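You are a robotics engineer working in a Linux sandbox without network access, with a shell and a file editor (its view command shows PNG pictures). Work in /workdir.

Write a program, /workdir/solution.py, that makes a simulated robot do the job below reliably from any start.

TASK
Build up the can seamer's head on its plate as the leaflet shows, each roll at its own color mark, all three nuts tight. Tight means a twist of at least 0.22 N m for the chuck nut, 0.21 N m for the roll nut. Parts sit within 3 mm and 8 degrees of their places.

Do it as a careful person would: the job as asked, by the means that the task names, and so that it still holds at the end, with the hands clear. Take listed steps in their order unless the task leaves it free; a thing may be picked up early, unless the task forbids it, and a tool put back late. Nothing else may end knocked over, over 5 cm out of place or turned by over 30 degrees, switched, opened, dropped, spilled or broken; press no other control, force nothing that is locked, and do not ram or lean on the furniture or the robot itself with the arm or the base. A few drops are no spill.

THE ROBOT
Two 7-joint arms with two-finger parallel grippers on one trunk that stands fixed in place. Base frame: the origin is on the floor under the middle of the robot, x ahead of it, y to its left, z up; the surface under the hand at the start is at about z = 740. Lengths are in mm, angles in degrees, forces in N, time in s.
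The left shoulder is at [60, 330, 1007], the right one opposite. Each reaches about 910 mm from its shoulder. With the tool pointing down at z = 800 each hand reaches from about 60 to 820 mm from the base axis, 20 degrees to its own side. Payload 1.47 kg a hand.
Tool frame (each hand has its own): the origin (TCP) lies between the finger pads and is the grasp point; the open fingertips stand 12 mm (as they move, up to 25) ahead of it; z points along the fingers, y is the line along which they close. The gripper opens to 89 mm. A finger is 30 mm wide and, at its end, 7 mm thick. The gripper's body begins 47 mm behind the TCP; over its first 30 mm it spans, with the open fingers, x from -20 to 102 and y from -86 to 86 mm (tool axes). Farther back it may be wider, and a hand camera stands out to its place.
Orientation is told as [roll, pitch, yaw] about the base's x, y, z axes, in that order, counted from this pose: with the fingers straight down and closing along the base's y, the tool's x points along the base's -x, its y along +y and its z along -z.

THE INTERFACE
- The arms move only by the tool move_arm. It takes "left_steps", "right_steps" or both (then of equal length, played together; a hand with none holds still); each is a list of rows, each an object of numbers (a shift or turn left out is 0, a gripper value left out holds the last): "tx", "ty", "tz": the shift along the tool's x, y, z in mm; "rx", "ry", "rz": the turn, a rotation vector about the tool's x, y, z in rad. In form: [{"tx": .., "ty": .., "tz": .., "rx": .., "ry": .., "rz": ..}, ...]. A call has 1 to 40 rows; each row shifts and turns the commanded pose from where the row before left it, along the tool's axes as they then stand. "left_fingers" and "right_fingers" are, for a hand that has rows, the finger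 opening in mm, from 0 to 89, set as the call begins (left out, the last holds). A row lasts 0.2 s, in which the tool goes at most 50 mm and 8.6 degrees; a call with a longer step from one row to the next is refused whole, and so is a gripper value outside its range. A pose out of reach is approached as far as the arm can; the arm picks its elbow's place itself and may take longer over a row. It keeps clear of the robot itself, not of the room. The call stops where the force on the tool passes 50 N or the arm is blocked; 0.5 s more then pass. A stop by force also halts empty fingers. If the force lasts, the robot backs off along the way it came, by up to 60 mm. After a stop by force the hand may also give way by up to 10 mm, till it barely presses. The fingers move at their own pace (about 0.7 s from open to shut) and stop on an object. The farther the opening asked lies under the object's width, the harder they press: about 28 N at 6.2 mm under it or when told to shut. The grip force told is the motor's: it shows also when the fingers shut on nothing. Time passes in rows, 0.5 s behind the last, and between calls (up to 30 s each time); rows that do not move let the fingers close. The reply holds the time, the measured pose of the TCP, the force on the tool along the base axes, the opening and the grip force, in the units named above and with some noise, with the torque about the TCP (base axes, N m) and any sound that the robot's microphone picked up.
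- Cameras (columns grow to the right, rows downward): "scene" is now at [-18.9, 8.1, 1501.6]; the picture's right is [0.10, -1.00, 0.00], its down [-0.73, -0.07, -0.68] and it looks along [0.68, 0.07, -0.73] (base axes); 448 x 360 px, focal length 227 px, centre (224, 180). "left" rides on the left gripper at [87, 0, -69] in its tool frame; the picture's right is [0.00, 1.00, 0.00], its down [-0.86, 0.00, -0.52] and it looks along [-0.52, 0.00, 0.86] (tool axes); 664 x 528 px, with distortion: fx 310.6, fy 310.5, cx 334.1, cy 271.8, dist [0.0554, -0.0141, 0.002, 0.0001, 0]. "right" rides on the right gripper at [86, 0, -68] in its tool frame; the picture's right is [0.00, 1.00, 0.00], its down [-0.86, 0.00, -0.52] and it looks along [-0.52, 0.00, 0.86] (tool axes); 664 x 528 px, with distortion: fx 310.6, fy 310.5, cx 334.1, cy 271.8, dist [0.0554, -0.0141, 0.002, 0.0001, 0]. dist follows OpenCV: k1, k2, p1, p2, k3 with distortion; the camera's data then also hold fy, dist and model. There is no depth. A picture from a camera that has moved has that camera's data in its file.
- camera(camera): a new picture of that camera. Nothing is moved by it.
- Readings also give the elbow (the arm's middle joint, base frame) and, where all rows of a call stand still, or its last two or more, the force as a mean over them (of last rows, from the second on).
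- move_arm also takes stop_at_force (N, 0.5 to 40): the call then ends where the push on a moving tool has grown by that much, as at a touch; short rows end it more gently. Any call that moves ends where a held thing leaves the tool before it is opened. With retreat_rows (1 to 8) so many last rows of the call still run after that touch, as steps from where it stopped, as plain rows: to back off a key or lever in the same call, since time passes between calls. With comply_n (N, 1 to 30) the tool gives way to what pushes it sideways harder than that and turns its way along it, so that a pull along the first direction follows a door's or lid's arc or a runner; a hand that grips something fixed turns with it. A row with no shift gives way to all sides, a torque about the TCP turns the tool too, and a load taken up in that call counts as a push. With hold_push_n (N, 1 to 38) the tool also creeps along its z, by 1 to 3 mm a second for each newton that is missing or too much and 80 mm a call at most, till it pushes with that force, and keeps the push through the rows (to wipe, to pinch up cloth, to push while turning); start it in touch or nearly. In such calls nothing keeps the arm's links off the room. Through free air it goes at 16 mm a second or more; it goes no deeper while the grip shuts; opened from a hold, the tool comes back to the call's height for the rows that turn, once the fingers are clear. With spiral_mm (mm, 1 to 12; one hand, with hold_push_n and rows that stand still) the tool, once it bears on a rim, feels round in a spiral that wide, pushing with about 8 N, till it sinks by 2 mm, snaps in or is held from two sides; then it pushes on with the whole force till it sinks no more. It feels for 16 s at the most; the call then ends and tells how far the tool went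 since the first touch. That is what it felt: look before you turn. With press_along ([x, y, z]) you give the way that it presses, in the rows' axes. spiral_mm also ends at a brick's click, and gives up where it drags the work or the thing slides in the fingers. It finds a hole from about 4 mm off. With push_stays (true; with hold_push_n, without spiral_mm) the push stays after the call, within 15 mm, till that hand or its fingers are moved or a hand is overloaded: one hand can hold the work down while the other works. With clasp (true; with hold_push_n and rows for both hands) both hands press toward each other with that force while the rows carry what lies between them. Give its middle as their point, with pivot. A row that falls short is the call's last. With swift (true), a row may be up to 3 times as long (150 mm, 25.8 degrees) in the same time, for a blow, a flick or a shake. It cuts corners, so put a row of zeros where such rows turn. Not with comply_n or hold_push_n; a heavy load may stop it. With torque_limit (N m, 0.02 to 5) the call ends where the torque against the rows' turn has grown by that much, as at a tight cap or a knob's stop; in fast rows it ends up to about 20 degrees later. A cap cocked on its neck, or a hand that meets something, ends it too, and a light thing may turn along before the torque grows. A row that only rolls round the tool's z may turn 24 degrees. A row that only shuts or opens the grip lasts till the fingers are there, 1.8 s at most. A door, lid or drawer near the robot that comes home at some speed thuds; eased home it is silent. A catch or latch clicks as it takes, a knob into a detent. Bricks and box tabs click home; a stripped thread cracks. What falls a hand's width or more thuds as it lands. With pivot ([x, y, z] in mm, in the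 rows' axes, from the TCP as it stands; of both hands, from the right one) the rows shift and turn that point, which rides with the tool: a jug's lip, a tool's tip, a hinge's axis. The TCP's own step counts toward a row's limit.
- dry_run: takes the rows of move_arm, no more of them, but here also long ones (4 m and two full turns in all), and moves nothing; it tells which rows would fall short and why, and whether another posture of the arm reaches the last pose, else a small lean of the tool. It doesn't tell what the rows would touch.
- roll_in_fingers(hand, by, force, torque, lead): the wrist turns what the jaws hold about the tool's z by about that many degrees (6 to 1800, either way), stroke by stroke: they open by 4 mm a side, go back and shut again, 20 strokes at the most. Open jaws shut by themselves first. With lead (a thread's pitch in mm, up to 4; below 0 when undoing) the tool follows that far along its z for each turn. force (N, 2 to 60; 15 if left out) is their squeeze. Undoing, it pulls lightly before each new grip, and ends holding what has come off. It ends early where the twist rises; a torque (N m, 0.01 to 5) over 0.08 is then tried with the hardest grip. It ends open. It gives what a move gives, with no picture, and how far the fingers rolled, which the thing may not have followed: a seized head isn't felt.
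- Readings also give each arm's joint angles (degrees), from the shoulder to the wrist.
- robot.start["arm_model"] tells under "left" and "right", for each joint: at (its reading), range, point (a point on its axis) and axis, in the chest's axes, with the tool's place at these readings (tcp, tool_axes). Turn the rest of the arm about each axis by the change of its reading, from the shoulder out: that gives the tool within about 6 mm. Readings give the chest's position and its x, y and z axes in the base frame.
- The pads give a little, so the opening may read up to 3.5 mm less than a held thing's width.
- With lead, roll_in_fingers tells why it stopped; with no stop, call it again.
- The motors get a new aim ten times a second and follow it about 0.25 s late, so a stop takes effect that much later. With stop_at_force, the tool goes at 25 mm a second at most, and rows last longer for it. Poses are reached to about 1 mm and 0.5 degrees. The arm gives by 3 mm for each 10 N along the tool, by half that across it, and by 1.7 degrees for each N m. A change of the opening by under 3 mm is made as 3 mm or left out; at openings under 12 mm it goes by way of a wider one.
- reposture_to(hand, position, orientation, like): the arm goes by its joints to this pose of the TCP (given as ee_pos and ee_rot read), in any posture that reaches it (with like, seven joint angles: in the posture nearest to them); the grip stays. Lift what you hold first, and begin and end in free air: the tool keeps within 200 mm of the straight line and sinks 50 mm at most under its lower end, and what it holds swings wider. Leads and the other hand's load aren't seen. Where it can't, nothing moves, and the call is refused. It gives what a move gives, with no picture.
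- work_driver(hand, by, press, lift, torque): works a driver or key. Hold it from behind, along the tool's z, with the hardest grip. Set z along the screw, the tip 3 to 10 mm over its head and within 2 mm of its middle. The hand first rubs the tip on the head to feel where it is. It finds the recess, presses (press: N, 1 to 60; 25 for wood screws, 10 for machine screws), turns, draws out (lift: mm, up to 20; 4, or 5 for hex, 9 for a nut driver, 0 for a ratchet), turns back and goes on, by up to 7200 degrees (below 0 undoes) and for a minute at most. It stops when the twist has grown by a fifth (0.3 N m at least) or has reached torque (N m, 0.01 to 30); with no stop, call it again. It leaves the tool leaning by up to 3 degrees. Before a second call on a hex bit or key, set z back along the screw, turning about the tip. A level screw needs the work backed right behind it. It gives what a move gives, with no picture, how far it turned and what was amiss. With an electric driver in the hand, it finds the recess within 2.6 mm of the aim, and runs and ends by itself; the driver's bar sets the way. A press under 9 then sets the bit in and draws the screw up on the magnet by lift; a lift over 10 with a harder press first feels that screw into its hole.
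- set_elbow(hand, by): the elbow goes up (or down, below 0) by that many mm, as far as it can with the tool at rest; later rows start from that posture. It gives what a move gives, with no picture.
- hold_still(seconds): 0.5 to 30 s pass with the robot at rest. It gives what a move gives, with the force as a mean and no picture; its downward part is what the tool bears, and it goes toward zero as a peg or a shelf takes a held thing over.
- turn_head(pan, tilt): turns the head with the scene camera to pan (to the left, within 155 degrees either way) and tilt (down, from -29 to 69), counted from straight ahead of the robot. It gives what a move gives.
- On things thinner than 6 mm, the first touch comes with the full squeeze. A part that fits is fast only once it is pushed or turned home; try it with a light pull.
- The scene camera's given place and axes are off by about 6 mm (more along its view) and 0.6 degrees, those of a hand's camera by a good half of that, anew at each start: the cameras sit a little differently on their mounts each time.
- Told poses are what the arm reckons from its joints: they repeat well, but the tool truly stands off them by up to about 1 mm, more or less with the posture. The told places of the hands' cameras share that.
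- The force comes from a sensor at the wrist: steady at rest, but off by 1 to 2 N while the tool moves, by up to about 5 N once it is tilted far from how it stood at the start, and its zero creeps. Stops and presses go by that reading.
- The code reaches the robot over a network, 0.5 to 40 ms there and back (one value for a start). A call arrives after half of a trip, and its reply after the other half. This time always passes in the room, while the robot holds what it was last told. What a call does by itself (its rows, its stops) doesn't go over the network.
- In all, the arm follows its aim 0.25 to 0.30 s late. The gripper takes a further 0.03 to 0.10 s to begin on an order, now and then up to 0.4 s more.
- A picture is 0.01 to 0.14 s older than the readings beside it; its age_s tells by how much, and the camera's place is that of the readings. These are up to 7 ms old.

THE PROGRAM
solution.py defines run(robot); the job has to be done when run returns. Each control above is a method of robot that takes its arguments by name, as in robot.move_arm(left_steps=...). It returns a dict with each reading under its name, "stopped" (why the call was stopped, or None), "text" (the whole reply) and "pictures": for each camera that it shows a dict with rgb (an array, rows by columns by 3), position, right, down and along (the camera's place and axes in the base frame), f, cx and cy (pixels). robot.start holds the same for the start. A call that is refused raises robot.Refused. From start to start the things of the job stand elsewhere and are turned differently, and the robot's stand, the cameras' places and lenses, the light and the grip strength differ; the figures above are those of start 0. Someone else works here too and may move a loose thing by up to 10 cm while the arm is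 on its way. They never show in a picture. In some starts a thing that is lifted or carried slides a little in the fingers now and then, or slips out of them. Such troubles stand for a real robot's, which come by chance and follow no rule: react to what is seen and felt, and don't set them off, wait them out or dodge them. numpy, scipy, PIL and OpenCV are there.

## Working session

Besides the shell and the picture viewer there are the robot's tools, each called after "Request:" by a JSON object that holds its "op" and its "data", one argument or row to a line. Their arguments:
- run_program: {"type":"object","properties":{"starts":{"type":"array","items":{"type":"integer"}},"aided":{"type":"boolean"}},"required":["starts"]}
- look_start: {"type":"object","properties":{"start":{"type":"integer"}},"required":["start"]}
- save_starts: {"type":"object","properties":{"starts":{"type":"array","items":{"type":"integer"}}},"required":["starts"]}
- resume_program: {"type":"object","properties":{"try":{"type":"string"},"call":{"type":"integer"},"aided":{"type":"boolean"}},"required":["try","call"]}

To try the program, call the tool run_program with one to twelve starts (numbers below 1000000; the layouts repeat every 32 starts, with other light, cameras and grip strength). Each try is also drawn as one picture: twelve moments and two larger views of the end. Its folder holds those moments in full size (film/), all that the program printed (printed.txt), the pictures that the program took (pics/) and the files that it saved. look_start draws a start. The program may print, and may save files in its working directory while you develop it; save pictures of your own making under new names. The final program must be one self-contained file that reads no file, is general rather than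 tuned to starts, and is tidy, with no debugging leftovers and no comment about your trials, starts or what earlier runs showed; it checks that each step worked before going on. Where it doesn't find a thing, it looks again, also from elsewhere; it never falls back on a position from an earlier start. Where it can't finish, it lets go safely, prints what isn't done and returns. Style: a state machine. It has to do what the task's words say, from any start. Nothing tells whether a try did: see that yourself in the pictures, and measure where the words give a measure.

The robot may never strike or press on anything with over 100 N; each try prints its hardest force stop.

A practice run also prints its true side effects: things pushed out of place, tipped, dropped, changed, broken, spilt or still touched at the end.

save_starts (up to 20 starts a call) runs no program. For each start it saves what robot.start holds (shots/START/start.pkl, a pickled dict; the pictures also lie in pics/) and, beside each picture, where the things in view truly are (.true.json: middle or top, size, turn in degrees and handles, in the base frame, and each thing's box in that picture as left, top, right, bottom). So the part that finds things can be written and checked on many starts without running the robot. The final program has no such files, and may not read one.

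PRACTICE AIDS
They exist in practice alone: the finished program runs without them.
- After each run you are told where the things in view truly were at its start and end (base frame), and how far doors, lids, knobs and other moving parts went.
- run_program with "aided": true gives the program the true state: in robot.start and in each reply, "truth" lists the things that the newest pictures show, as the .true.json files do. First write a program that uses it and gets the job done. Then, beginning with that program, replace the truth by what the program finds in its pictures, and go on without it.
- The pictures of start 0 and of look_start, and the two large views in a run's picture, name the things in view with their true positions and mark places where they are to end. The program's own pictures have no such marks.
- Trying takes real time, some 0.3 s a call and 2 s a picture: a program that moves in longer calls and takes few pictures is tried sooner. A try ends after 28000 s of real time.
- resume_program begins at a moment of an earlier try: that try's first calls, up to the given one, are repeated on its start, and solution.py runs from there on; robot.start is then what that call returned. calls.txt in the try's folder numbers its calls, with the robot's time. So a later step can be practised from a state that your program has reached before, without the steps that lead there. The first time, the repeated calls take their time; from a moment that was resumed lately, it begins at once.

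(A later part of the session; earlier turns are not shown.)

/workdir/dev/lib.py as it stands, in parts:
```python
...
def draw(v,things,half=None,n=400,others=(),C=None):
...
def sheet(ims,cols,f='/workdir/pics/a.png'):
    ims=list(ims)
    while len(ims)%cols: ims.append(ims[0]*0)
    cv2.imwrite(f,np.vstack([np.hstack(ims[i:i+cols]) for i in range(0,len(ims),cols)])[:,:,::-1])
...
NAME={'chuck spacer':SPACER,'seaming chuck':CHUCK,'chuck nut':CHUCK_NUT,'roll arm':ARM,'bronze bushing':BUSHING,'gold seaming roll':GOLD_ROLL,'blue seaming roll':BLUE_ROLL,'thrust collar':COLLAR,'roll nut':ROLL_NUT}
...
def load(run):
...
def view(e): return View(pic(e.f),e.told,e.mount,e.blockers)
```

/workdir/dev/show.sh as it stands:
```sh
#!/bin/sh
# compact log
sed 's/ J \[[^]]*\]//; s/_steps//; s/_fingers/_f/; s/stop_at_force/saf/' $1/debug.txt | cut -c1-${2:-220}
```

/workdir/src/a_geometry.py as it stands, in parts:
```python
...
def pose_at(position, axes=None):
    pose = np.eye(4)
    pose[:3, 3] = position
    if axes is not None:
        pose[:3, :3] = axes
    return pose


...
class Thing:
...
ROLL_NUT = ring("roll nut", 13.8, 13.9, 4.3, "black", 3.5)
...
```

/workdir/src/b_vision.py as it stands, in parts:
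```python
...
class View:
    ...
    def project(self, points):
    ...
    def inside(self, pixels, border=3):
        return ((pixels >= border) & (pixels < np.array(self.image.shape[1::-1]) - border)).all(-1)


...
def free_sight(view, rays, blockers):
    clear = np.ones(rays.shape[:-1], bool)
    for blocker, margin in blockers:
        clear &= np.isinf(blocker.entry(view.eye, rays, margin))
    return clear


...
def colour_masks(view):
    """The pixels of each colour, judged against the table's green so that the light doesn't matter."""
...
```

Request:
{"op": "run_program", "data": {
  "starts": [13,34,0,9,36,37,38,39,40,41,42,43],
  "aided": true
}}

```text
start 13: the program ran to its end; ended at 1220 s after 379 calls; force stops 0; side effects: none; picture: runs/016_start13/film.png
truly, at the start (base frame, mm): chuck spacer middle [568.0, 174.0, 749.0], turned -44.0 degrees; seaming chuck middle [464.0, 129.0, 748.0], turned -21.0 degrees; roll arm middle [663.0, 428.0, 770.0], turned -173.0 degrees; bronze bushing middle [651.0, 170.0, 751.0], turned 144.0 degrees; gold seaming roll middle [797.0, -186.0, 748.0], turned -52.0 degrees; thrust collar middle [555.0, 236.0, 744.0], turned 68.0 degrees; roll arm middle [462.0, -45.0, 770.0], turned -162.0 degrees; bronze bushing middle [618.0, -118.0, 751.0], turned 15.0 degrees; blue seaming roll middle [674.0, 301.0, 748.0], turned -61.0 degrees; thrust collar middle [466.0, -175.0, 744.0], turned -103.0 degrees; chuck nut middle [586.0, -266.0, 748.0], turned -98.0 degrees; roll nut middle [484.0, 347.0, 747.0], turned 15.0 degrees; roll nut middle [673.0, -164.0, 747.0], turned 69.0 degrees
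truly, at the end (base frame, mm): seaming chuck middle [640.0, 10.0, 811.0], turned 0.0 degrees; roll arm middle [640.0, 68.0, 814.0], turned -91.0 degrees; gold seaming roll middle [639.0, 67.0, 811.0], turned -13.0 degrees; thrust collar middle [640.0, 68.0, 825.0], turned 66.0 degrees; roll arm middle [640.0, -48.0, 814.0], turned -91.0 degrees; blue seaming roll middle [640.0, -48.0, 811.0], turned -126.0 degrees; thrust collar middle [640.0, -48.0, 825.0], turned -94.0 degrees; chuck nut middle [640.0, 10.0, 828.0], turned -62.0 degrees; roll nut middle [640.0, 68.0, 836.0], turned -27.0 degrees; roll nut middle [640.0, -48.0, 836.0], turned 173.0 degrees
PICK: the chuck nut slipped out
PICK: the roll nut slipped out
The head is built up and its three nuts are tight.
calls 379 t 1220.0

start 34: the program ran to its end; ended at 1144 s after 359 calls; force stops 0; side effects: none; picture: runs/016_start34/film.png
truly, at the start (base frame, mm): chuck spacer middle [514.0, -2.0, 749.0], turned 65.0 degrees; seaming chuck middle [442.0, 144.0, 748.0], turned 143.0 degrees; roll arm middle [708.0, 204.0, 770.0], turned -81.0 degrees; bronze bushing middle [608.0, 211.0, 751.0], turned -74.0 degrees; gold seaming roll middle [648.0, -78.0, 748.0], turned -165.0 degrees; thrust collar middle [639.0, 347.0, 744.0], turned -134.0 degrees; roll arm middle [751.0, -12.0, 770.0], turned 114.0 degrees; bronze bushing middle [729.0, 106.0, 751.0], turned 40.0 degrees; blue seaming roll middle [791.0, 314.0, 748.0], turned -85.0 degrees; thrust collar middle [593.0, -152.0, 744.0], turned 22.0 degrees; chuck nut middle [668.0, -205.0, 748.0], turned 162.0 degrees; roll nut middle [677.0, 267.0, 747.0], turned -83.0 degrees; roll nut middle [582.0, -366.0, 747.0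], turned -75.0 degrees
truly, at the end (base frame, mm): seaming chuck middle [640.0, 60.0, 811.0], turned -179.0 degrees; roll arm middle [640.0, 118.0, 814.0], turned -91.0 degrees; gold seaming roll middle [639.0, 118.0, 811.0], turned -165.0 degrees; roll arm middle [640.0, 2.0, 814.0], turned -91.0 degrees; blue seaming roll middle [641.0, 2.0, 811.0], turned -136.0 degrees; thrust collar middle [641.0, 2.0, 825.0], turned 40.0 degrees; chuck nut middle [640.0, 60.0, 828.0], turned 172.0 degrees; roll nut middle [640.0, 118.0, 836.0], turned -105.0 degrees; roll nut middle [640.0, 2.0, 836.0], turned -57.0 degrees
PICK: the roll nut slipped out
The head is built up and its three nuts are tight.
calls 359 t 1143.5

start 0: the program ran to its end; ended at 1083 s after 320 calls; force stops 0; side effects: none; picture: runs/016_start0/film.png
truly, at the start (base frame, mm): chuck spacer middle [524.0, -104.0, 749.0], turned 45.0 degrees; seaming chuck middle [564.0, -362.0, 748.0], turned 4.0 degrees; roll arm middle [429.0, 36.0, 770.0], turned -98.0 degrees; bronze bushing middle [636.0, 250.0, 751.0], turned -24.0 degrees; gold seaming roll middle [630.0, -192.0, 748.0], turned -147.0 degrees; thrust collar middle [441.0, 159.0, 744.0], turned 124.0 degrees; roll arm middle [750.0, -83.0, 770.0], turned -55.0 degrees; bronze bushing middle [545.0, -272.0, 751.0], turned -47.0 degrees; blue seaming roll middle [721.0, 134.0, 748.0], turned 19.0 degrees; thrust collar middle [675.0, -362.0, 744.0], turned -97.0 degrees; chuck nut middle [459.0, -159.0, 748.0], turned -26.0 degrees; roll nut middle [639.0, 373.0, 747.0], turned -62.0 degrees; roll nut middle [699.0, -190.0, 747.0], turned -44.0 degrees
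truly, at the end (base frame, mm): seaming chuck middle [640.0, 10.0, 811.0], turned -1.0 degrees; roll arm middle [640.0, 68.0, 814.0], turned -91.0 degrees; gold seaming roll middle [639.0, 67.0, 811.0], turned -97.0 degrees; thrust collar middle [640.0, 68.0, 825.0], turned 107.0 degrees; roll arm middle [640.0, -48.0, 814.0], turned -91.0 degrees; blue seaming roll middle [641.0, -48.0, 811.0], turned -35.0 degrees; thrust collar middle [641.0, -48.0, 825.0], turned -59.0 degrees; chuck nut middle [640.0, 10.0, 828.0], turned -22.0 degrees; roll nut middle [640.0, 68.0, 836.0], turned -103.0 degrees; roll nut middle [640.0, -48.0, 836.0], turned -39.0 degrees
PICK: the blue roll slipped out
PICK: the thrust collar slipped out
The head is built up and its three nuts are tight.
calls 320 t 1082.7

start 9: the program ran to its end; ended at 1397 s after 435 calls; force stops 0; side effects: none; picture: runs/016_start9/film.png
truly, at the start (base frame, mm): chuck spacer middle [692.0, 383.0, 749.0], turned 28.0 degrees; seaming chuck middle [732.0, -83.0, 748.0], turned 150.0 degrees; roll arm middle [526.0, 272.0, 770.0], turned 64.0 degrees; bronze bushing middle [455.0, 27.0, 751.0], turned -94.0 degrees; gold seaming roll middle [771.0, -194.0, 748.0], turned 39.0 degrees; thrust collar middle [546.0, 449.0, 744.0], turned -156.0 degrees; roll arm middle [649.0, -67.0, 770.0], turned -21.0 degrees; bronze bushing middle [778.0, 33.0, 751.0], turned -148.0 degrees; blue seaming roll middle [780.0, 237.0, 748.0], turned 80.0 degrees; thrust collar middle [567.0, -120.0, 744.0], turned -75.0 degrees; chuck nut middle [559.0, -213.0, 748.0], turned -99.0 degrees; roll nut middle [623.0, 388.0, 747.0], turned 79.0 degrees; roll nut middle [684.0, -272.0,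 747.0], turned 18.0 degrees
truly, at the end (base frame, mm): chuck spacer middle [640.0, 110.0, 793.0], turned 8.0 degrees; seaming chuck middle [640.0, 110.0, 811.0], turned 180.0 degrees; roll arm middle [640.0, 168.0, 814.0], turned -91.0 degrees; gold seaming roll middle [640.0, 168.0, 811.0], turned 48.0 degrees; roll arm middle [640.0, 52.0, 814.0], turned -91.0 degrees; blue seaming roll middle [640.0, 53.0, 811.0], turned 118.0 degrees; thrust collar middle [640.0, 52.0, 825.0], turned -56.0 degrees; chuck nut middle [640.0, 110.0, 828.0], turned -92.0 degrees; roll nut middle [640.0, 52.0, 836.0], turned 161.0 degrees
PICK: the fingers missed the bushing
FIT: the bushing slipped out
FIT: the roll nut slipped out
SET_DOWN: the roll nut slipped out
The head is built up and its three nuts are tight.
calls 435 t 1396.8

start 36: the program ran to its end; ended at 1098 s after 326 calls; force stops 0; side effects: none; picture: runs/016_start36/film.png
truly, at the start (base frame, mm): chuck spacer middle [517.0, 341.0, 749.0], turned -91.0 degrees; seaming chuck middle [557.0, -55.0, 748.0], turned 152.0 degrees; roll arm middle [612.0, 270.0, 770.0], turned -164.0 degrees; bronze bushing middle [482.0, 253.0, 751.0], turned 4.0 degrees; gold seaming roll middle [640.0, -86.0, 748.0], turned -59.0 degrees; thrust collar middle [825.0, 420.0, 744.0], turned 44.0 degrees; roll arm middle [682.0, -231.0, 770.0], turned 118.0 degrees; bronze bushing middle [659.0, -158.0, 751.0], turned -43.0 degrees; blue seaming roll middle [706.0, 323.0, 748.0], turned 54.0 degrees; thrust collar middle [396.0, 14.0, 744.0], turned -168.0 degrees; chuck nut middle [452.0, -109.0, 748.0], turned 95.0 degrees; roll nut middle [505.0, 453.0, 747.0], turned 59.0 degrees; roll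 nut middle [558.0, -198.0, 747.0], turned 158.0 degrees
truly, at the end (base frame, mm): chuck spacer middle [640.0, 110.0, 793.0], turned -111.0 degrees; seaming chuck middle [640.0, 110.0, 811.0], turned -180.0 degrees; roll arm middle [640.0, 168.0, 814.0], turned -91.0 degrees; gold seaming roll middle [640.0, 168.0, 811.0], turned -90.0 degrees; thrust collar middle [640.0, 52.0, 825.0], turned -6.0 degrees; roll arm middle [640.0, 52.0, 814.0], turned -91.0 degrees; blue seaming roll middle [640.0, 52.0, 811.0], turned -7.0 degrees; thrust collar middle [639.0, 168.0, 825.0], turned -140.0 degrees; chuck nut middle [640.0, 110.0, 828.0], turned 91.0 degrees; roll nut middle [640.0, 168.0, 836.0], turned 17.0 degrees; roll nut middle [640.0, 52.0, 836.0], turned 168.0 degrees
The head is built up and its three nuts are tight.
calls 326 t 1098.2

start 37: the program ran to its end; ended at 1062 s after 310 calls; force stops 0; side effects: none; picture: runs/016_start37/film.png
truly, at the start (base frame, mm): chuck spacer middle [532.0, 94.0, 749.0], turned -161.0 degrees; seaming chuck middle [387.0, -282.0, 748.0], turned -152.0 degrees; roll arm middle [726.0, 107.0, 770.0], turned 18.0 degrees; bronze bushing middle [457.0, 105.0, 751.0], turned -1.0 degrees; gold seaming roll middle [643.0, -280.0, 748.0], turned -117.0 degrees; thrust collar middle [685.0, -155.0, 744.0], turned 15.0 degrees; roll arm middle [505.0, -115.0, 770.0], turned -41.0 degrees; bronze bushing middle [511.0, 10.0, 751.0], turned -141.0 degrees; blue seaming roll middle [639.0, 132.0, 748.0], turned 101.0 degrees; thrust collar middle [563.0, -315.0, 744.0], turned 11.0 degrees; chuck nut middle [480.0, -221.0, 748.0], turned 175.0 degrees; roll nut middle [562.0, 167.0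, 747.0], turned 155.0 degrees; roll nut middle [595.0, -430.0, 747.0], turned 62.0 degrees
truly, at the end (base frame, mm): chuck spacer middle [640.0, -40.0, 793.0], turned 179.0 degrees; seaming chuck middle [640.0, -41.0, 811.0], turned 179.0 degrees; roll arm middle [640.0, -98.0, 814.0], turned -91.0 degrees; gold seaming roll middle [639.0, 18.0, 811.0], turned -57.0 degrees; thrust collar middle [640.0, -98.0, 825.0], turned 14.0 degrees; roll arm middle [640.0, 18.0, 814.0], turned -91.0 degrees; blue seaming roll middle [640.0, -98.0, 811.0], turned 70.0 degrees; thrust collar middle [640.0, 18.0, 825.0], turned 41.0 degrees; chuck nut middle [640.0, -40.0, 828.0], turned 169.0 degrees; roll nut middle [640.0, -98.0, 836.0], turned 123.0 degrees; roll nut middle [640.0, 18.0, 836.0], turned 91.0 degrees
PICK: the fingers missed the seaming chuck
The head is built up and its three nuts are tight.
calls 310 t 1061.6

start 38: the program ran to its end; ended at 1237 s after 367 calls; force stops 0; side effects: none; picture: runs/016_start38/film.png
truly, at the start (base frame, mm): chuck spacer middle [514.0, 60.0, 749.0], turned -144.0 degrees; seaming chuck middle [523.0, -64.0, 748.0], turned 68.0 degrees; roll arm middle [743.0, 126.0, 770.0], turned 27.0 degrees; bronze bushing middle [795.0, -133.0, 751.0], turned 54.0 degrees; gold seaming roll middle [770.0, -251.0, 748.0], turned 96.0 degrees; thrust collar middle [752.0, 252.0, 744.0], turned -167.0 degrees; roll arm middle [722.0, -518.0, 770.0], turned -30.0 degrees; bronze bushing middle [610.0, -462.0, 751.0], turned 68.0 degrees; blue seaming roll middle [843.0, 166.0, 748.0], turned 121.0 degrees; thrust collar middle [642.0, -281.0, 744.0], turned 32.0 degrees; chuck nut middle [564.0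, -328.0, 748.0], turned 102.0 degrees; roll nut middle [622.0, 117.0, 747.0], turned -104.0 degrees; roll nut middle [755.0, -393.0, 747.0], turned -68.0 degrees
truly, at the end (base frame, mm): seaming chuck middle [690.0, -90.0, 811.0], turned 90.0 degrees; roll arm middle [690.0, -148.0, 814.0], turned -91.0 degrees; gold seaming roll middle [689.0, -33.0, 811.0], turned 145.0 degrees; roll arm middle [690.0, -32.0, 814.0], turned -91.0 degrees; blue seaming roll middle [689.0, -148.0, 811.0], turned 133.0 degrees; chuck nut middle [690.0, -90.0, 828.0], turned 109.0 degrees; roll nut middle [690.0, -148.0, 836.0], turned -134.0 degrees
The head is built up and its three nuts are tight.
calls 367 t 1237.2

start 39: the program ran to its end; ended at 1059 s after 315 calls; force stops 0; side effects: none; picture: runs/016_start39/film.png
truly, at the start (base frame, mm): chuck spacer middle [386.0, 255.0, 749.0], turned 115.0 degrees; seaming chuck middle [435.0, -224.0, 748.0], turned 36.0 degrees; roll arm middle [513.0, 226.0, 770.0], turned -55.0 degrees; bronze bushing middle [748.0, 126.0, 751.0], turned 47.0 degrees; gold seaming roll middle [649.0, -177.0, 748.0], turned -137.0 degrees; thrust collar middle [673.0, 175.0, 744.0], turned 165.0 degrees; roll arm middle [446.0, 123.0, 770.0], turned -110.0 degrees; bronze bushing middle [545.0, -340.0, 751.0], turned -145.0 degrees; blue seaming roll middle [773.0, 194.0, 748.0], turned 81.0 degrees; thrust collar middle [465.0, -37.0, 744.0], turned -180.0 degrees; chuck nut middle [559.0, -277.0, 748.0], turned 44.0 degrees; roll nut middle [617.0, 294.0, 747.0], turned -53.0 degrees; roll nut middle [646.0, -310.0, 747.0], turned 51.0 degrees
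truly, at the end (base frame, mm): seaming chuck middle [640.0, 10.0, 811.0], turned 0.0 degrees; roll arm middle [640.0, 68.0, 814.0], turned -91.0 degrees; gold seaming roll middle [639.0, 67.0, 811.0], turned -88.0 degrees; thrust collar middle [640.0, -48.0, 825.0], turned 134.0 degrees; roll arm middle [640.0, -48.0, 814.0], turned -91.0 degrees; blue seaming roll middle [640.0, -48.0, 811.0], turned 39.0 degrees; thrust collar middle [640.0, 68.0, 825.0], turned -150.0 degrees; chuck nut middle [640.0, 10.0, 828.0], turned 46.0 degrees; roll nut middle [640.0, 68.0, 836.0], turned -81.0 degrees
PICK: the fingers missed the seaming chuck
The head is built up and its three nuts are tight.
calls 315 t 1058.6

start 40: the program ran to its end; ended at 1044 s after 303 calls; force stops 0; side effects: none; picture: runs/016_start40/film.png
truly, at the start (base frame, mm): chuck spacer middle [664.0, -81.0, 749.0], turned 173.0 degrees; seaming chuck middle [472.0, 116.0, 748.0], turned -72.0 degrees; roll arm middle [580.0, 217.0, 770.0], turned -59.0 degrees; bronze bushing middle [702.0, 225.0, 751.0], turned -44.0 degrees; gold seaming roll middle [738.0, -182.0, 748.0], turned 110.0 degrees; thrust collar middle [641.0, 442.0, 744.0], turned -129.0 degrees; roll arm middle [811.0, -334.0, 770.0], turned 91.0 degrees; bronze bushing middle [683.0, -370.0, 751.0], turned -140.0 degrees; blue seaming roll middle [762.0, 302.0, 748.0], turned 165.0 degrees; thrust collar middle [496.0, -258.0, 744.0], turned -17.0 degrees; chuck nut middle [624.0, -159.0, 748.0], turned 79.0 degrees; roll nut middle [576.0, 309.0, 747.0], turned -42.0 degrees; roll nut middle [665.0, -264.0, 747.0], turned -162.0 degrees
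truly, at the end (base frame, mm): seaming chuck middle [640.0, 60.0, 811.0], turned -90.0 degrees; roll arm middle [640.0, 118.0, 814.0], turned -91.0 degrees; gold seaming roll middle [640.0, 118.0, 811.0], turned 149.0 degrees; thrust collar middle [639.0, 118.0, 825.0], turned -159.0 degrees; roll arm middle [640.0, 2.0, 814.0], turned -91.0 degrees; blue seaming roll middle [639.0, 2.0, 811.0], turned 104.0 degrees; thrust collar middle [640.0, 2.0, 825.0], turned 2.0 degrees; chuck nut middle [640.0, 60.0, 828.0], turned 84.0 degrees; roll nut middle [640.0, 118.0, 836.0], turned -74.0 degrees
The head is built up and its three nuts are tight.
calls 303 t 1044.3

start 41: the program ran to its end; ended at 1154 s after 342 calls; force stops 0; side effects: none; picture: runs/016_start41/film.png
truly, at the start (base frame, mm): chuck spacer middle [692.0, 383.0, 749.0], turned 28.0 degrees; seaming chuck middle [732.0, -83.0, 748.0], turned 150.0 degrees; roll arm middle [526.0, 272.0, 770.0], turned 64.0 degrees; bronze bushing middle [455.0, 27.0, 751.0], turned -94.0 degrees; gold seaming roll middle [771.0, -194.0, 748.0], turned 39.0 degrees; thrust collar middle [546.0, 449.0, 744.0], turned -156.0 degrees; roll arm middle [649.0, -67.0, 770.0], turned -21.0 degrees; bronze bushing middle [778.0, 33.0, 751.0], turned -148.0 degrees; blue seaming roll middle [780.0, 237.0, 748.0], turned 80.0 degrees; thrust collar middle [567.0, -120.0, 744.0], turned -75.0 degrees; chuck nut middle [559.0, -213.0, 748.0], turned -99.0 degrees; roll nut middle [623.0, 387.0, 747.0], turned 79.0 degrees; roll nut middle [684.0, -273.0, 747.0], turned 18.0 degrees
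truly, at the end (base frame, mm): chuck spacer middle [640.0, 110.0, 793.0], turned -3.0 degrees; seaming chuck middle [640.0, 110.0, 811.0], turned -180.0 degrees; roll arm middle [640.0, 168.0, 814.0], turned -91.0 degrees; gold seaming roll middle [639.0, 168.0, 811.0], turned 163.0 degrees; roll arm middle [640.0, 52.0, 814.0], turned -91.0 degrees; blue seaming roll middle [640.0, 52.0, 811.0], turned 59.0 degrees; thrust collar middle [640.0, 52.0, 825.0], turned -56.0 degrees; chuck nut middle [640.0, 110.0, 828.0], turned -96.0 degrees; roll nut middle [640.0, 52.0, 836.0], turned 37.0 degrees
PICK: the fingers missed the gold roll
The head is built up and its three nuts are tight.
calls 342 t 1153.8

start 42: the program ran to its end; ended at 1149 s after 345 calls; force stops 0; side effects: none; picture: runs/016_start42/film.png
truly, at the start (base frame, mm): chuck spacer middle [761.0, 119.0, 749.0], turned 92.0 degrees; seaming chuck middle [634.0, -307.0, 748.0], turned 166.0 degrees; roll arm middle [525.0, 317.0, 770.0], turned 28.0 degrees; bronze bushing middle [499.0, -44.0, 751.0], turned -118.0 degrees; gold seaming roll middle [669.0, -106.0, 748.0], turned -101.0 degrees; thrust collar middle [434.0, 151.0, 744.0], turned -167.0 degrees; roll arm middle [547.0, 93.0, 770.0], turned 19.0 degrees; bronze bushing middle [757.0, -43.0, 751.0], turned 27.0 degrees; blue seaming roll middle [674.0, 419.0, 748.0], turned 112.0 degrees; thrust collar middle [644.0, -19.0, 744.0], turned -172.0 degrees; chuck nut middle [556.0, -94.0, 748.0], turned -61.0 degrees; roll nut middle [565.0, 518.0, 747.0], turned 148.0 degrees; roll nut middle [747.0, -187.0, 747.0], turned 162.0 degrees
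truly, at the end (base frame, mm): chuck spacer middle [640.0, 110.0, 793.0], turned 94.0 degrees; seaming chuck middle [640.0, 110.0, 811.0], turned 180.0 degrees; roll arm middle [640.0, 168.0, 814.0], turned -91.0 degrees; gold seaming roll middle [639.0, 168.0, 811.0], turned -102.0 degrees; thrust collar middle [639.0, 167.0, 825.0], turned -147.0 degrees; roll arm middle [640.0, 52.0, 814.0], turned -91.0 degrees; blue seaming roll middle [640.0, 52.0, 811.0], turned 42.0 degrees; thrust collar middle [640.0, 52.0, 825.0], turned -163.0 degrees; chuck nut middle [640.0, 110.0, 828.0], turned -66.0 degrees; roll nut middle [640.0, 168.0, 836.0], turned 97.0 degrees; roll nut middle [640.0, 52.0, 836.0], turned 169.0 degrees
PICK: the fingers missed the bushing
The head is built up and its three nuts are tight.
calls 345 t 1149.1

start 43: the program ran to its end; ended at 1069 s after 351 calls; force stops 0; side effects: none; picture: runs/016_start43/film.png
truly, at the start (base frame, mm): chuck spacer middle [491.0, 142.0, 749.0], turned 42.0 degrees; seaming chuck middle [635.0, -28.0, 748.0], turned -27.0 degrees; roll arm middle [795.0, 403.0, 770.0], turned -111.0 degrees; bronze bushing middle [515.0, 276.0, 751.0], turned 28.0 degrees; gold seaming roll middle [766.0, -126.0, 748.0], turned -109.0 degrees; thrust collar middle [609.0, 399.0, 744.0], turned 153.0 degrees; roll arm middle [728.0, -26.0, 770.0], turned 172.0 degrees; bronze bushing middle [521.0, -12.0, 751.0], turned -137.0 degrees; blue seaming roll middle [716.0, 308.0, 748.0], turned 15.0 degrees; thrust collar middle [610.0, -126.0, 744.0], turned 20.0 degrees; chuck nut middle [506.0, -126.0, 748.0], turned -20.0 degrees; roll nut middle [605.0, 537.0, 747.0], turned -15.0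 degrees; roll nut middle [688.0, -214.0, 747.0], turned 80.0 degrees
truly, at the end (base frame, mm): seaming chuck middle [640.0, 110.0, 811.0], turned 1.0 degrees; roll arm middle [640.0, 168.0, 814.0], turned -91.0 degrees; gold seaming roll middle [640.0, 169.0, 811.0], turned -110.0 degrees; thrust collar middle [639.0, 168.0, 825.0], turned 132.0 degrees; roll arm middle [641.0, 52.0, 814.0], turned -90.0 degrees; blue seaming roll middle [640.0, 52.0, 811.0], turned -45.0 degrees; chuck nut middle [640.0, 110.0, 828.0], turned -27.0 degrees; roll nut middle [588.0, 399.0, 754.0], turned -118.0 degrees; roll nut middle [640.0, 168.0, 836.0], turned 122.0 degrees
FIT: the roll nut slipped out
Not done: the roll nut, screwed on tight
calls 351 t 1069.1
```

```bash
cd /workdir; dev/show.sh runs/016_start43 210 | awk '/^CHOOSE roll nut/{n++} n>=1' | sed -n '/slipped/,$p' > /tmp/a.txt; dev/show.sh runs/016_start43 210 | grep -B14 -m1 'slipped'; head -90 /tmp/a.txt
```

```text
  post #240 sup 0.73 [-0.    0.17 -0.24]
CHOOSE roll nut #240 t681
  grip left roll nut [605.67 536.67 740.  ] cost 0 [-160.    0.    0.] True
APPROACH roll nut #240 t681
    #241 t687 glide<travel r {'right': 15, 'right_f': 89.0} [589.5, -309.9, 1000.6] [-0.2, -0.1, 179.1] w 88.9 F [0.4, 0.1, -1.4] T [-0.03, 0.06, 0.0]  
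    #242 t690 glide<travel l {'left': 13, 'left_f': 89.0} [605.4, 536.0, 837.5] [0.2, -0.3, -160.1] w 88.9 F [-0.2, 0.1, 0.0] T [0.0, -0.04, 0.02]  
  seen #243 [('roll nut', 605, 536, 0.75)]
PICK roll nut #243 t690
    #244 t693 glide<pick l {'left': 5, 'left_f': 41.6} [605.4, 536.1, 837.6] [0.2, -0.3, -160.0] w 42.1 F [-0.1, 0.1, 0.0] T [0.0, -0.04, 0.02]  
    #245 t697 feel_to<pick l {'left': 18, 'saf': 8} [604.9, 536.8, 768.2] [-0.3, 0.2, -160.1] w 42.1 F [-0.2, 0.0, 0.0] T [-0.01, -0.05, 0.01]  
    #246 t698 set_f<pick l {'left': 1, 'left_fingers': 0.0} [605.0, 536.8, 768.4] [-0.3, 0.3, -160.1] w 27.7 F [-0.1, 0.0, -0.1] T [-0.01, -0.05, 0.02]  
    #247 t700 rise<pick l {'left': 9} [605.5, 536.5, 884.6] [-0.3, 0.3, -160.0] w 27.7 F [-0.1, 0.2, -0.8] T [-0.02, -0.03, 0.01]  
FIT roll nut #247 t700
    #248 t703 glide<travel l {'left': 15} [624.8, 325.1, 885.0] [0.1, 0.1, 177.1] w 0.0 F [-0.2, -0.1, -0.4] T [0.03, -0.05, 0.01] stopped in row 8 (left hand): the held thing left the tool; the commanded pose 
  !! Dropped the roll nut slipped out
  !! Dropped the roll nut slipped out
RECOVER roll nut #248 t703
    #250 t707 glide<travel l {'left': 6, 'left_f': 89.0} [624.4, 325.6, 939.9] [0.1, 0.3, 177.2] w 88.9 F [0.3, -0.1, -0.3] T [0.02, 0.04, 0.01]  
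  TILTED [('roll nut', [588.0, 399.0, 754.0], 90, -118.0)]
  seen #251 [('roll nut', 586, 400, ('T90', 109), 0.54)]
CHOOSE roll nut #251 t707
  grip left roll nut [588.66 393.12 753.8 ] cost 20 [-71.14 -25.    -0.  ] False
APPROACH roll nut #251 t707
    #252 t717 glide<travel l {'left': 24, 'left_f': 89.0} [582.7, 409.2, 840.9] [0.1, -24.9, -71.3] w 88.9 F [-0.2, 0.0, 0.1] T [0.01, -0.03, 0.03]  
  TILTED [('roll nut', [588.0, 399.0, 754.0], 90, -118.0)]
  seen #253 [('roll nut', 590, 399, ('T90', 3), 0.54)]
CHOOSE roll nut #253 t717
  grip left roll nut [582.72 398.99 753.8 ] cost 21 [-176.53  -15.      0.  ] False
APPROACH roll nut #253 t717
    #254 t724 rise<travel l {'left': 6} [582.9, 409.6, 885.4] [0.1, -24.9, -71.3] w 88.9 F [0.0, -0.2, 0.0] T [0.03, -0.02, 0.02]  
    #255 t729 glide<travel l {'left': 23, 'left_f': 89.0} [598.3, 399.4, 839.5] [0.1, -15.2, -176.4] w 88.9 F [-0.5, -0.1, -0.1] T [0.03, -0.1, 0.02]  
  TILTED [('roll nut', [588.0, 399.0, 754.0], 90, -118.0)]
  seen #256 []
CHOOSE roll nut #256 t729
  grip right roll nut [ 688.46 -214.18  740.  ] cost 30 [-170.    0.    0.] False
APPROACH roll nut #256 t729
    #257 t733 rise<travel l {'left': 6} [598.3, 399.8, 884.6] [0.0, -15.1, -176.4] w 88.9 F [-0.1, 0.0, -0.2] T [0.0, -0.02, 0.03]  
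    #258 t736 glide<travel l {'left': 9, 'left_f': 89.0} [590.5, 529.4, 1000.0] [0.0, 0.0, -163.4] w 88.9 F [-0.2, -0.2, -0.3] T [0.04, -0.04, 0.01]  
    #259 t739 glide<travel r {'right': 15, 'right_f': 89.0} [688.1, -214.2, 837.9] [-0.3, 0.0, -170.0] w 88.9 F [0.2, -0.1, -1.3] T [0.01, 0.03, 0.02]  
  TILTED [('roll nut', [588.0, 399.0, 754.0], 90, -118.0)]
  seen #260 [('roll nut', 688, -214, 0.76)]
PICK roll nut #260 t739
    #261 t741 glide<pick r {'right': 5, 'right_f': 41.6} [687.7, -213.1, 838.0] [-0.2, 0.0, -170.0] w 41.3 F [0.4, -0.1, -1.0] T [0.01, 0.05, 0.01]  
    #262 t746 feel_to<pick r {'right': 18, 'saf': 8} [688.1, -213.6, 768.8] [0.2, 0.1, -170.0] w 41.3 F [0.2, -0.2, -1.4] T [0.03, 0.02, 0.02]  
    #263 t746 set_f<pick r {'right': 1, 'right_fingers': 0.0} [688.1, -213.6, 768.8] [0.3, 0.1, -170.0] w 27.7 F [0.2, 0.0, -1.4] T [-0.01, 0.04, 0.02]  
    #264 t749 rise<pick r {'right': 9} [688.2, -213.5, 885.0] [0.2, 0.1, -170.0] w 27.7 F [0.3, 0.4, -1.8] T [-0.07, 0.05, 0.0]  
SET_DOWN roll nut #264 t749
    #265 t756 glide<travel r {'right': 12} [499.8, -29.7, 885.1] [-0.3, -0.4, -140.2] w 27.7 F [0.3, 0.0, -1.8] T [-0.02, 0.04, 0.0]  
  TILTED [('roll nut', [588.0, 399.0, 754.0], 90, -118.0)]
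  held #266 sup 0.68 [0. 0. 0.] [0. 0. 0.]
  seen #266 []
    #267 t758 glide<travel r {'right': 5} [499.8, -30.6, 885.6] [-0.1, 0.1, -140.2] w 27.7 F [0.2, -0.1, -1.8] T [-0.01, 0.02, 0.01]  
    #268 t763 feel_to<set_down r {'right': 27, 'saf': 6} [500.4, -30.4, 777.3] [0.0, 0.1, -139.7] w 27.7 F [0.7, -0.1, -2.0] T [0.0, 0.1, 0.01]  
    #269 t766 feel_to<set_down r {'right': 13, 'saf': 4} [500.7, -29.9, 768.9] [0.0, 0.1, -139.7] w 27.7 F [0.4, 0.0, -1.4] T [-0.02, 0.05, 0.01] stopped in row 10 (right hand): TOUCH 
    #270 t767 set_f<let_go r {'right': 1, 'right_fingers': 41.6} [499.6, -30.2, 768.8] [0.0, 0.1, -139.7] w 41.7 F [0.1, -0.1, -1.5] T [0.0, 0.02, 0.02]  
    #271 t770 rise<set_down r {'right': 9} [500.5, -30.7, 882.0] [-0.1, 0.1, -139.7] w 41.7 F [0.5, -0.3, -1.6] T [0.02, 0.08, 0.01]  
CHOOSE roll nut #271 t770
  grip left roll nut [500.83 -29.79 740.  ] cost 0 [140.3   0.    0. ] True
APPROACH roll nut #271 t770
    #272 t773 glide<travel r {'right': 13, 'right_f': 89.0} [588.7, -310.3, 1000.3] [0.0, 0.1, -171.8] w 88.9 F [0.4, 0.0, -1.3] T [-0.01, 0.06, 0.01]  
    #273 t779 glide<travel l {'left': 26, 'left_f': 89.0} [500.2, -29.7, 837.5] [0.2, -0.1, 140.1] w 88.9 F [-0.1, 0.0, 0.3] T [0.0, -0.03, 0.02]  
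  seen #274 [('roll nut', 500, -31, 0.76)]
PICK roll nut #274 t779
    #275 t781 glide<pick l {'left': 5, 'left_f': 41.6} [499.3, -30.9, 837.6] [0.2, -0.1, 140.1] w 41.3 F [0.0, -0.2, 0.2] T [0.04, -0.03, 0.02]  
    #276 t785 feel_to<pick l {'left': 18, 'saf': 8} [499.3, -30.6, 768.8] [0.0, 0.0, 140.3] w 41.3 F [0.2, 0.0, 0.1] T [0.01, 0.01, 0.01]  
    #277 t786 set_f<pick l {'left': 1, 'left_fingers': 0.0} [499.5, -30.4, 768.7] [0.0, 0.0, 140.3] w 28.1 F [0.2, 0.0, 0.1] T [-0.01, 0.0, 0.02]  
    #278 t789 rise<pick l {'left': 9} [498.7, -30.9, 885.0] [0.0, 0.0, 140.3] w 28.1 F [-0.3, -0.2, -0.4] T [0.03, -0.07, 0.01]  
FIT roll nut #278 t789
    #279 t792 glide<travel l {'left': 11} [639.9, 168.2, 884.6] [-0.1, 0.0, 160.3] w 28.1 F [-0.2, -0.3, -0.4] T [0.04, -0.04, 0.01]  
  TILTED [('roll nut', [588.0, 399.0, 754.0], 90, -118.0)]
  held #280 sup 0.76 [0. 0. 0.] [0. 0. 0.]
  plate sup 0.76 [ 0.24 -0.55]
    #281 t794 glide<fit l {'left': 9} [640.4, 166.9, 878.4] [-0.1, 0.1, 160.3] w 28.1 F [-0.4, -0.1, -0.5] T [0.02, -0.08, 0.01]  
    #282 t797 feel_to<lower l {'left': 11, 'saf': 8} [640.2, 167.6, 865.0] [-0.1, 0.1, 160.2] w 28.1 F [-0.2, -0.2, 0.7] T [0.02, -0.05, 0.01] stopped in row 11 (left hand): TOUCH 
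    #283 t798 set_f<let_go l {'left': 1, 'left_fingers': 34.6} [640.1, 167.6, 865.0] [-0.1, 0.1, 160.2] w 33.9 F [-0.2, -0.1, 0.5] T [0.02, -0.04, 0.01]  
CHECK roll nut #283 t798
    #284 t799 rise<see_post l {'left': 4} [640.4, 167.0, 881.1] [-0.1, 0.1, 160.2] w 33.9 F [-0.5, -0.1, -0.2] T [0.02, -0.1, 0.01]  
    #285 t800 set_f<see_post l {'left': 1, 'left_fingers': 89.0} [640.4, 167.1, 881.0] [-0.1, 0.1, 160.2] w 88.5 F [-0.5, -0.1, -0.1] T [0.01, -0.09, 0.02]  
  TILTED [('roll nut', [588.0, 399.0, 754.0], 90, -118.0)]
  plate sup 0.74 [ 0.18 -0.33]
  post #286 sup 0.75 [0.08 0.3  7.96]
TIGHTEN roll nut #286 t800
    #287 t802 glide<travel l {'left': 5, 'left_f': 39.6} [639.9, 168.0, 880.7] [-0.1, 0.1, 164.4] w 39.4 F [0.0, -0.3, 0.1] T [0.05, -0.01, 0.02]  
    #288 t804 feel_to<tighten l {'left': 6, 'saf': 8} [639.9, 168.0, 865.0] [-0.1, 0.1, 164.4] w 39.4 F [-0.2, -0.4, 0.6] T [0.06, -0.04, 0.01]  
    #289 t866 tighten<run l {'by': 1800.0, 'force': 15, 'torque': 0.26, 'lead': 1.25} [639.8, 167.2, 862.8] [0.6, -0.1, -16.0] w 42.1 F [-0.1, -0.2, 0.3] T [0.03, -0.03, 0.01]  {'fingers rolled': 1080.0, 'strok
CHECK roll nut #289 t866
    #290 t868 rise<see_post l {'left': 4} [639.6, 167.3, 880.7] [0.6, -0.2, -16.0] w 42.1 F [0.2, -0.4, -0.2] T [0.07, 0.0, 0.01]  
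    #291 t869 set_f<see_post l {'left': 1, 'left_fingers': 89.0} [639.6, 167.3, 880.6] [0.5, -0.2, -16.0] w 88.5 F [0.1, -0.4, -0.1] T [0.06, -0.01, 0.01]  
  plate sup 0.80 [ 0.21 -0.35]
  post #292 sup 0.74 [0.01 0.1  3.36]
TIGHTEN roll nut #292 t869
    #293 t875 glide<travel l {'left': 28, 'left_f': 39.6} [639.6, 167.7, 881.1] [0.4, -0.1, 164.5] w 39.4 F [-0.1, -0.3, 0.2] T [0.04, -0.03, 0.01]  
    #294 t877 feel_to<tighten l {'left': 7, 'saf': 8} [639.5, 167.6, 860.5] [0.4, -0.1, 164.5] w 39.4 F [-0.2, -0.4, 0.4] T [0.06, -0.05, 0.0]  
    #295 t940 tighten<run l {'by': 1506.5729745977005, 'force': 15, 'torque': 0.26, 'lead': 1.25} [640.1, 166.8, 858.5] [1.1, 0.2, -16.1] w 42.1 F [-0.1, -0.1, 0.1] T [0.01, -0.03, 0.01]  {'fingers rolled': 108
CHECK roll nut #295 t940
    #296 t942 rise<see_post l {'left': 5} [639.9, 167.1, 881.6] [1.1, 0.2, -16.1] w 42.1 F [0.1, -0.4, 0.1] T [0.06, 0.0, 0.01]  
    #297 t943 set_f<see_post l {'left': 1, 'left_fingers': 89.0} [640.0, 167.2, 881.4] [1.1, 0.2, -16.1] w 88.9 F [0.0, -0.4, 0.1] T [0.06, -0.02, 0.0]  
  plate sup 0.80 [ 0.27 -0.38]
  post #298 sup 0.77 [-0.01  0.07 -0.04]
TIGHTEN roll nut #298 t943
    #299 t950 glide<travel l {'left': 28, 'left_f': 39.6} [640.2, 167.1, 881.5] [0.3, -0.1, 164.8] w 39.4 F [-0.2, -0.3, 0.3] T [0.04, -0.05, 0.01]  
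    #300 t952 feel_to<tighten l {'left': 8, 'saf': 8} [640.1, 166.9, 856.7] [0.3, -0.1, 164.7] w 39.4 F [0.0, -0.3, 0.1] T [0.05, -0.02, 0.01]  
    #301 t964 tighten<run l {'by': 540.0, 'force': 15, 'torque': 0.26, 'lead': 1.25} [640.1, 167.0, 856.8] [0.0, -0.2, 139.8] w 42.5 F [-0.1, -0.5, 0.1] T [0.07, -0.03, 0.0] the twist at the wrist rose to the t
    #302 t966 set_f<feel_twist l {'left': 1, 'left_fingers': 0.0} [640.1, 167.0, 856.8] [0.0, -0.2, 139.8] w 26.9 F [-0.4, -0.3, 0.3] T [0.05, -0.02, 0.02]  
    #303 t967 feel_twist<_tw l {'left': 2} [640.0, 167.1, 856.8] [0.0, -0.2, 138.8] w 26.9 F [-0.1, -0.4, 0.4] T [0.09, 0.03, 0.11]  
```

```bash
cd /workdir/dev; cat > t25.py <<'E'
from lib import *
R,F=load('016_start43'); ims=[]
for e in F:
    if e.kind=='parts' and e.n>250:
        v=view(e); C=np.array([588,399,754.])
        if not v.inside(v.project(C),10) or np.linalg.norm(v.eye-C)>450: continue
        th=[t for t in e.things if np.linalg.norm(t.middle-C)<30]
        m=colour_masks(v)['black']
        im=draw(v,th or [Thing(ROLL_NUT,pose_at([0,0,0]))],32,250,C=C); cv2.putText(im,str(e.n),(5,20),0,.6,(255,255,0),2); ims.append(im)
        v.image=np.dstack([m*255.]*3).astype(np.float32); ims.append(draw(v,[Thing(ROLL_NUT,pose_at([0,0,0]))],32,250,C=C))
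print(len(ims)); sheet(ims[:24],6)
E
python t25.py
```

```text
38
```

View /workdir/pics/a.png

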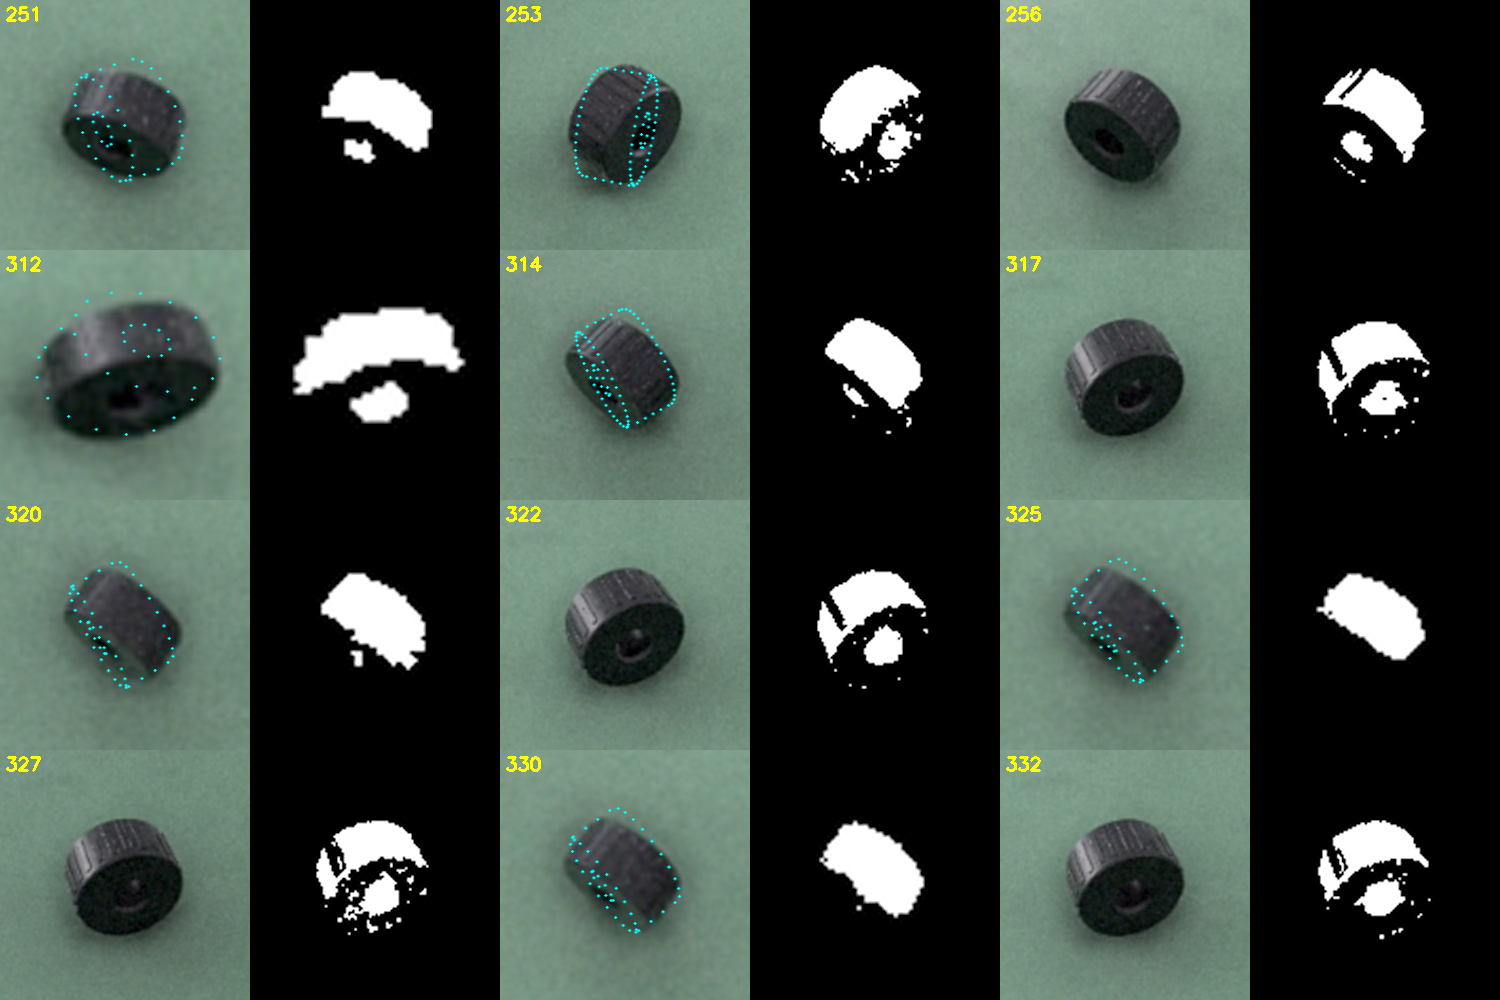

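```bash
cd /workdir/dev; cat > tipset.py <<'E'
from lib import *
def tipped(runs,maxd=420):
    out=[]
    for run in runs:
        try: R,F=load(run)
        except Exception as ex: continue
        seen={}
        for e in F:
            if e.kind!='parts': continue
            for t in e.reply.get('truth') or []:
                if t['name'] in NAME and 30<t.get('tilt',0) and t['centre'][2]<775:
                    s=NAME[t['name']]
                    if s.two_faced and t['tilt']>170: continue
                    C=np.array(t['centre']); eye=(e.told)[:3,3]
                    if np.linalg.norm(eye-C)>maxd: continue
                    key=(t['name'],tuple(t['centre']),tuple((eye/15).round()))
                    if key in seen: continue
                    seen[key]=1; v=view(e)
                    if not v.inside(v.project(C),40) or not free_sight(v,(C+np.array([[0,0,0],[15,0,0],[-15,0,0],[0,15,0],[0,-15,0]]))-v.eye,v.blockers+[(o,3) for o in e.others]).all(): continue
                    out.append((e,s,t))
    return out
if __name__=='__main__':
    runs=[os.path.basename(r) for r in sorted(glob.glob('/workdir/runs/0[1-9]*')) if int(os.path.basename(r)[:3])>=12]
    S=tipped(runs); print(len(S))
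    pickle.dump([(e.run,e.n,s.name,t) for e,s,t in S],open('tipset.pkl','wb'))
    from collections import Counter; print(Counter((s.name,round(t['tilt'],-1)) for e,s,t in S))
E
python tipset.py; python - <<'E'
import sys; sys.path.insert(0,'/workdir/dev')
from lib import *
R,F=load('016_start43')
for e in F:
    if e.kind=='parts' and e.n in(256,317,327):
        v=view(e); logs=np.log(cv2.GaussianBlur(v.image,(0,0),.7)+6); c=v.project(np.array([588,399,754.])).astype(int)
        ref=np.median(logs[c[1]-70:c[1]+70,c[0]-70:c[0]+70].reshape(-1,3),0); d=(logs-ref)[c[1]-35:c[1]+35,c[0]-35:c[0]+35].reshape(-1,3); b=d.mean(1)
        for lo,hi in((-3,-1.4),(-1.4,-1.1),(-1.1,-.8),(-.8,-.5),(-.5,-.2)):
            m=(b>lo)&(b<hi); print(e.n,lo,hi,m.sum(),m.any() and (np.percentile((d[:,0]-d[:,1])[m],[5,50,95]),np.percentile((d[:,2]-d[:,1])[m],[5,50,95])))
E
```

```text
65
Counter({('roll nut', 90): 26, ('seaming chuck', 180): 23, ('bushing', 100): 8, ('blue roll', 130): 3, ('bushing', 180): 2, ('roll arm', 90): 2, ('chuck nut', 90): 1})
256 -3 -1.4 1027 (array([-0.25, -0.09,  0.22]), array([-0.09,  0.02,  0.22]))
256 -1.4 -1.1 377 (array([-0.05,  0.2 ,  0.26]), array([-0.01,  0.21,  0.28]))
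256 -1.1 -0.8 343 (array([-0.02,  0.21,  0.27]), array([-0.01,  0.19,  0.25]))
256 -0.8 -0.5 286 (array([-0.01,  0.04,  0.24]), array([-0.02,  0.03,  0.21]))
256 -0.5 -0.2 770 (array([-0.01,  0.03,  0.23]), array([-0.02,  0.02,  0.19]))
317 -3 -1.4 1290 (array([-0.18, -0.03,  0.28]), array([-0.09,  0.05,  0.28]))
317 -1.4 -1.1 114 (array([-0.03,  0.21,  0.31]), array([-0.01,  0.18,  0.27]))
317 -1.1 -0.8 349 (array([0.03, 0.26, 0.31]), array([0.02, 0.22, 0.28]))
317 -0.8 -0.5 596 (array([0.02, 0.17, 0.29]), array([0.  , 0.14, 0.24]))
317 -0.5 -0.2 882 (array([0.  , 0.03, 0.26]), array([-0.01,  0.02,  0.21]))
327 -3 -1.4 1365 (array([-0.16,  0.01,  0.26]), array([-0.08,  0.06,  0.25]))
327 -1.4 -1.1 115 (array([-0.07,  0.19,  0.28]), array([-0.04,  0.17,  0.25]))
327 -1.1 -0.8 318 (array([0.01, 0.25, 0.3 ]), array([0.  , 0.22, 0.27]))
327 -0.8 -0.5 560 (array([0.02, 0.19, 0.29]), array([0.  , 0.14, 0.25]))
327 -0.5 -0.2 910 (array([-0.01,  0.03,  0.26]), array([-0.02,  0.01,  0.2 ]))
```

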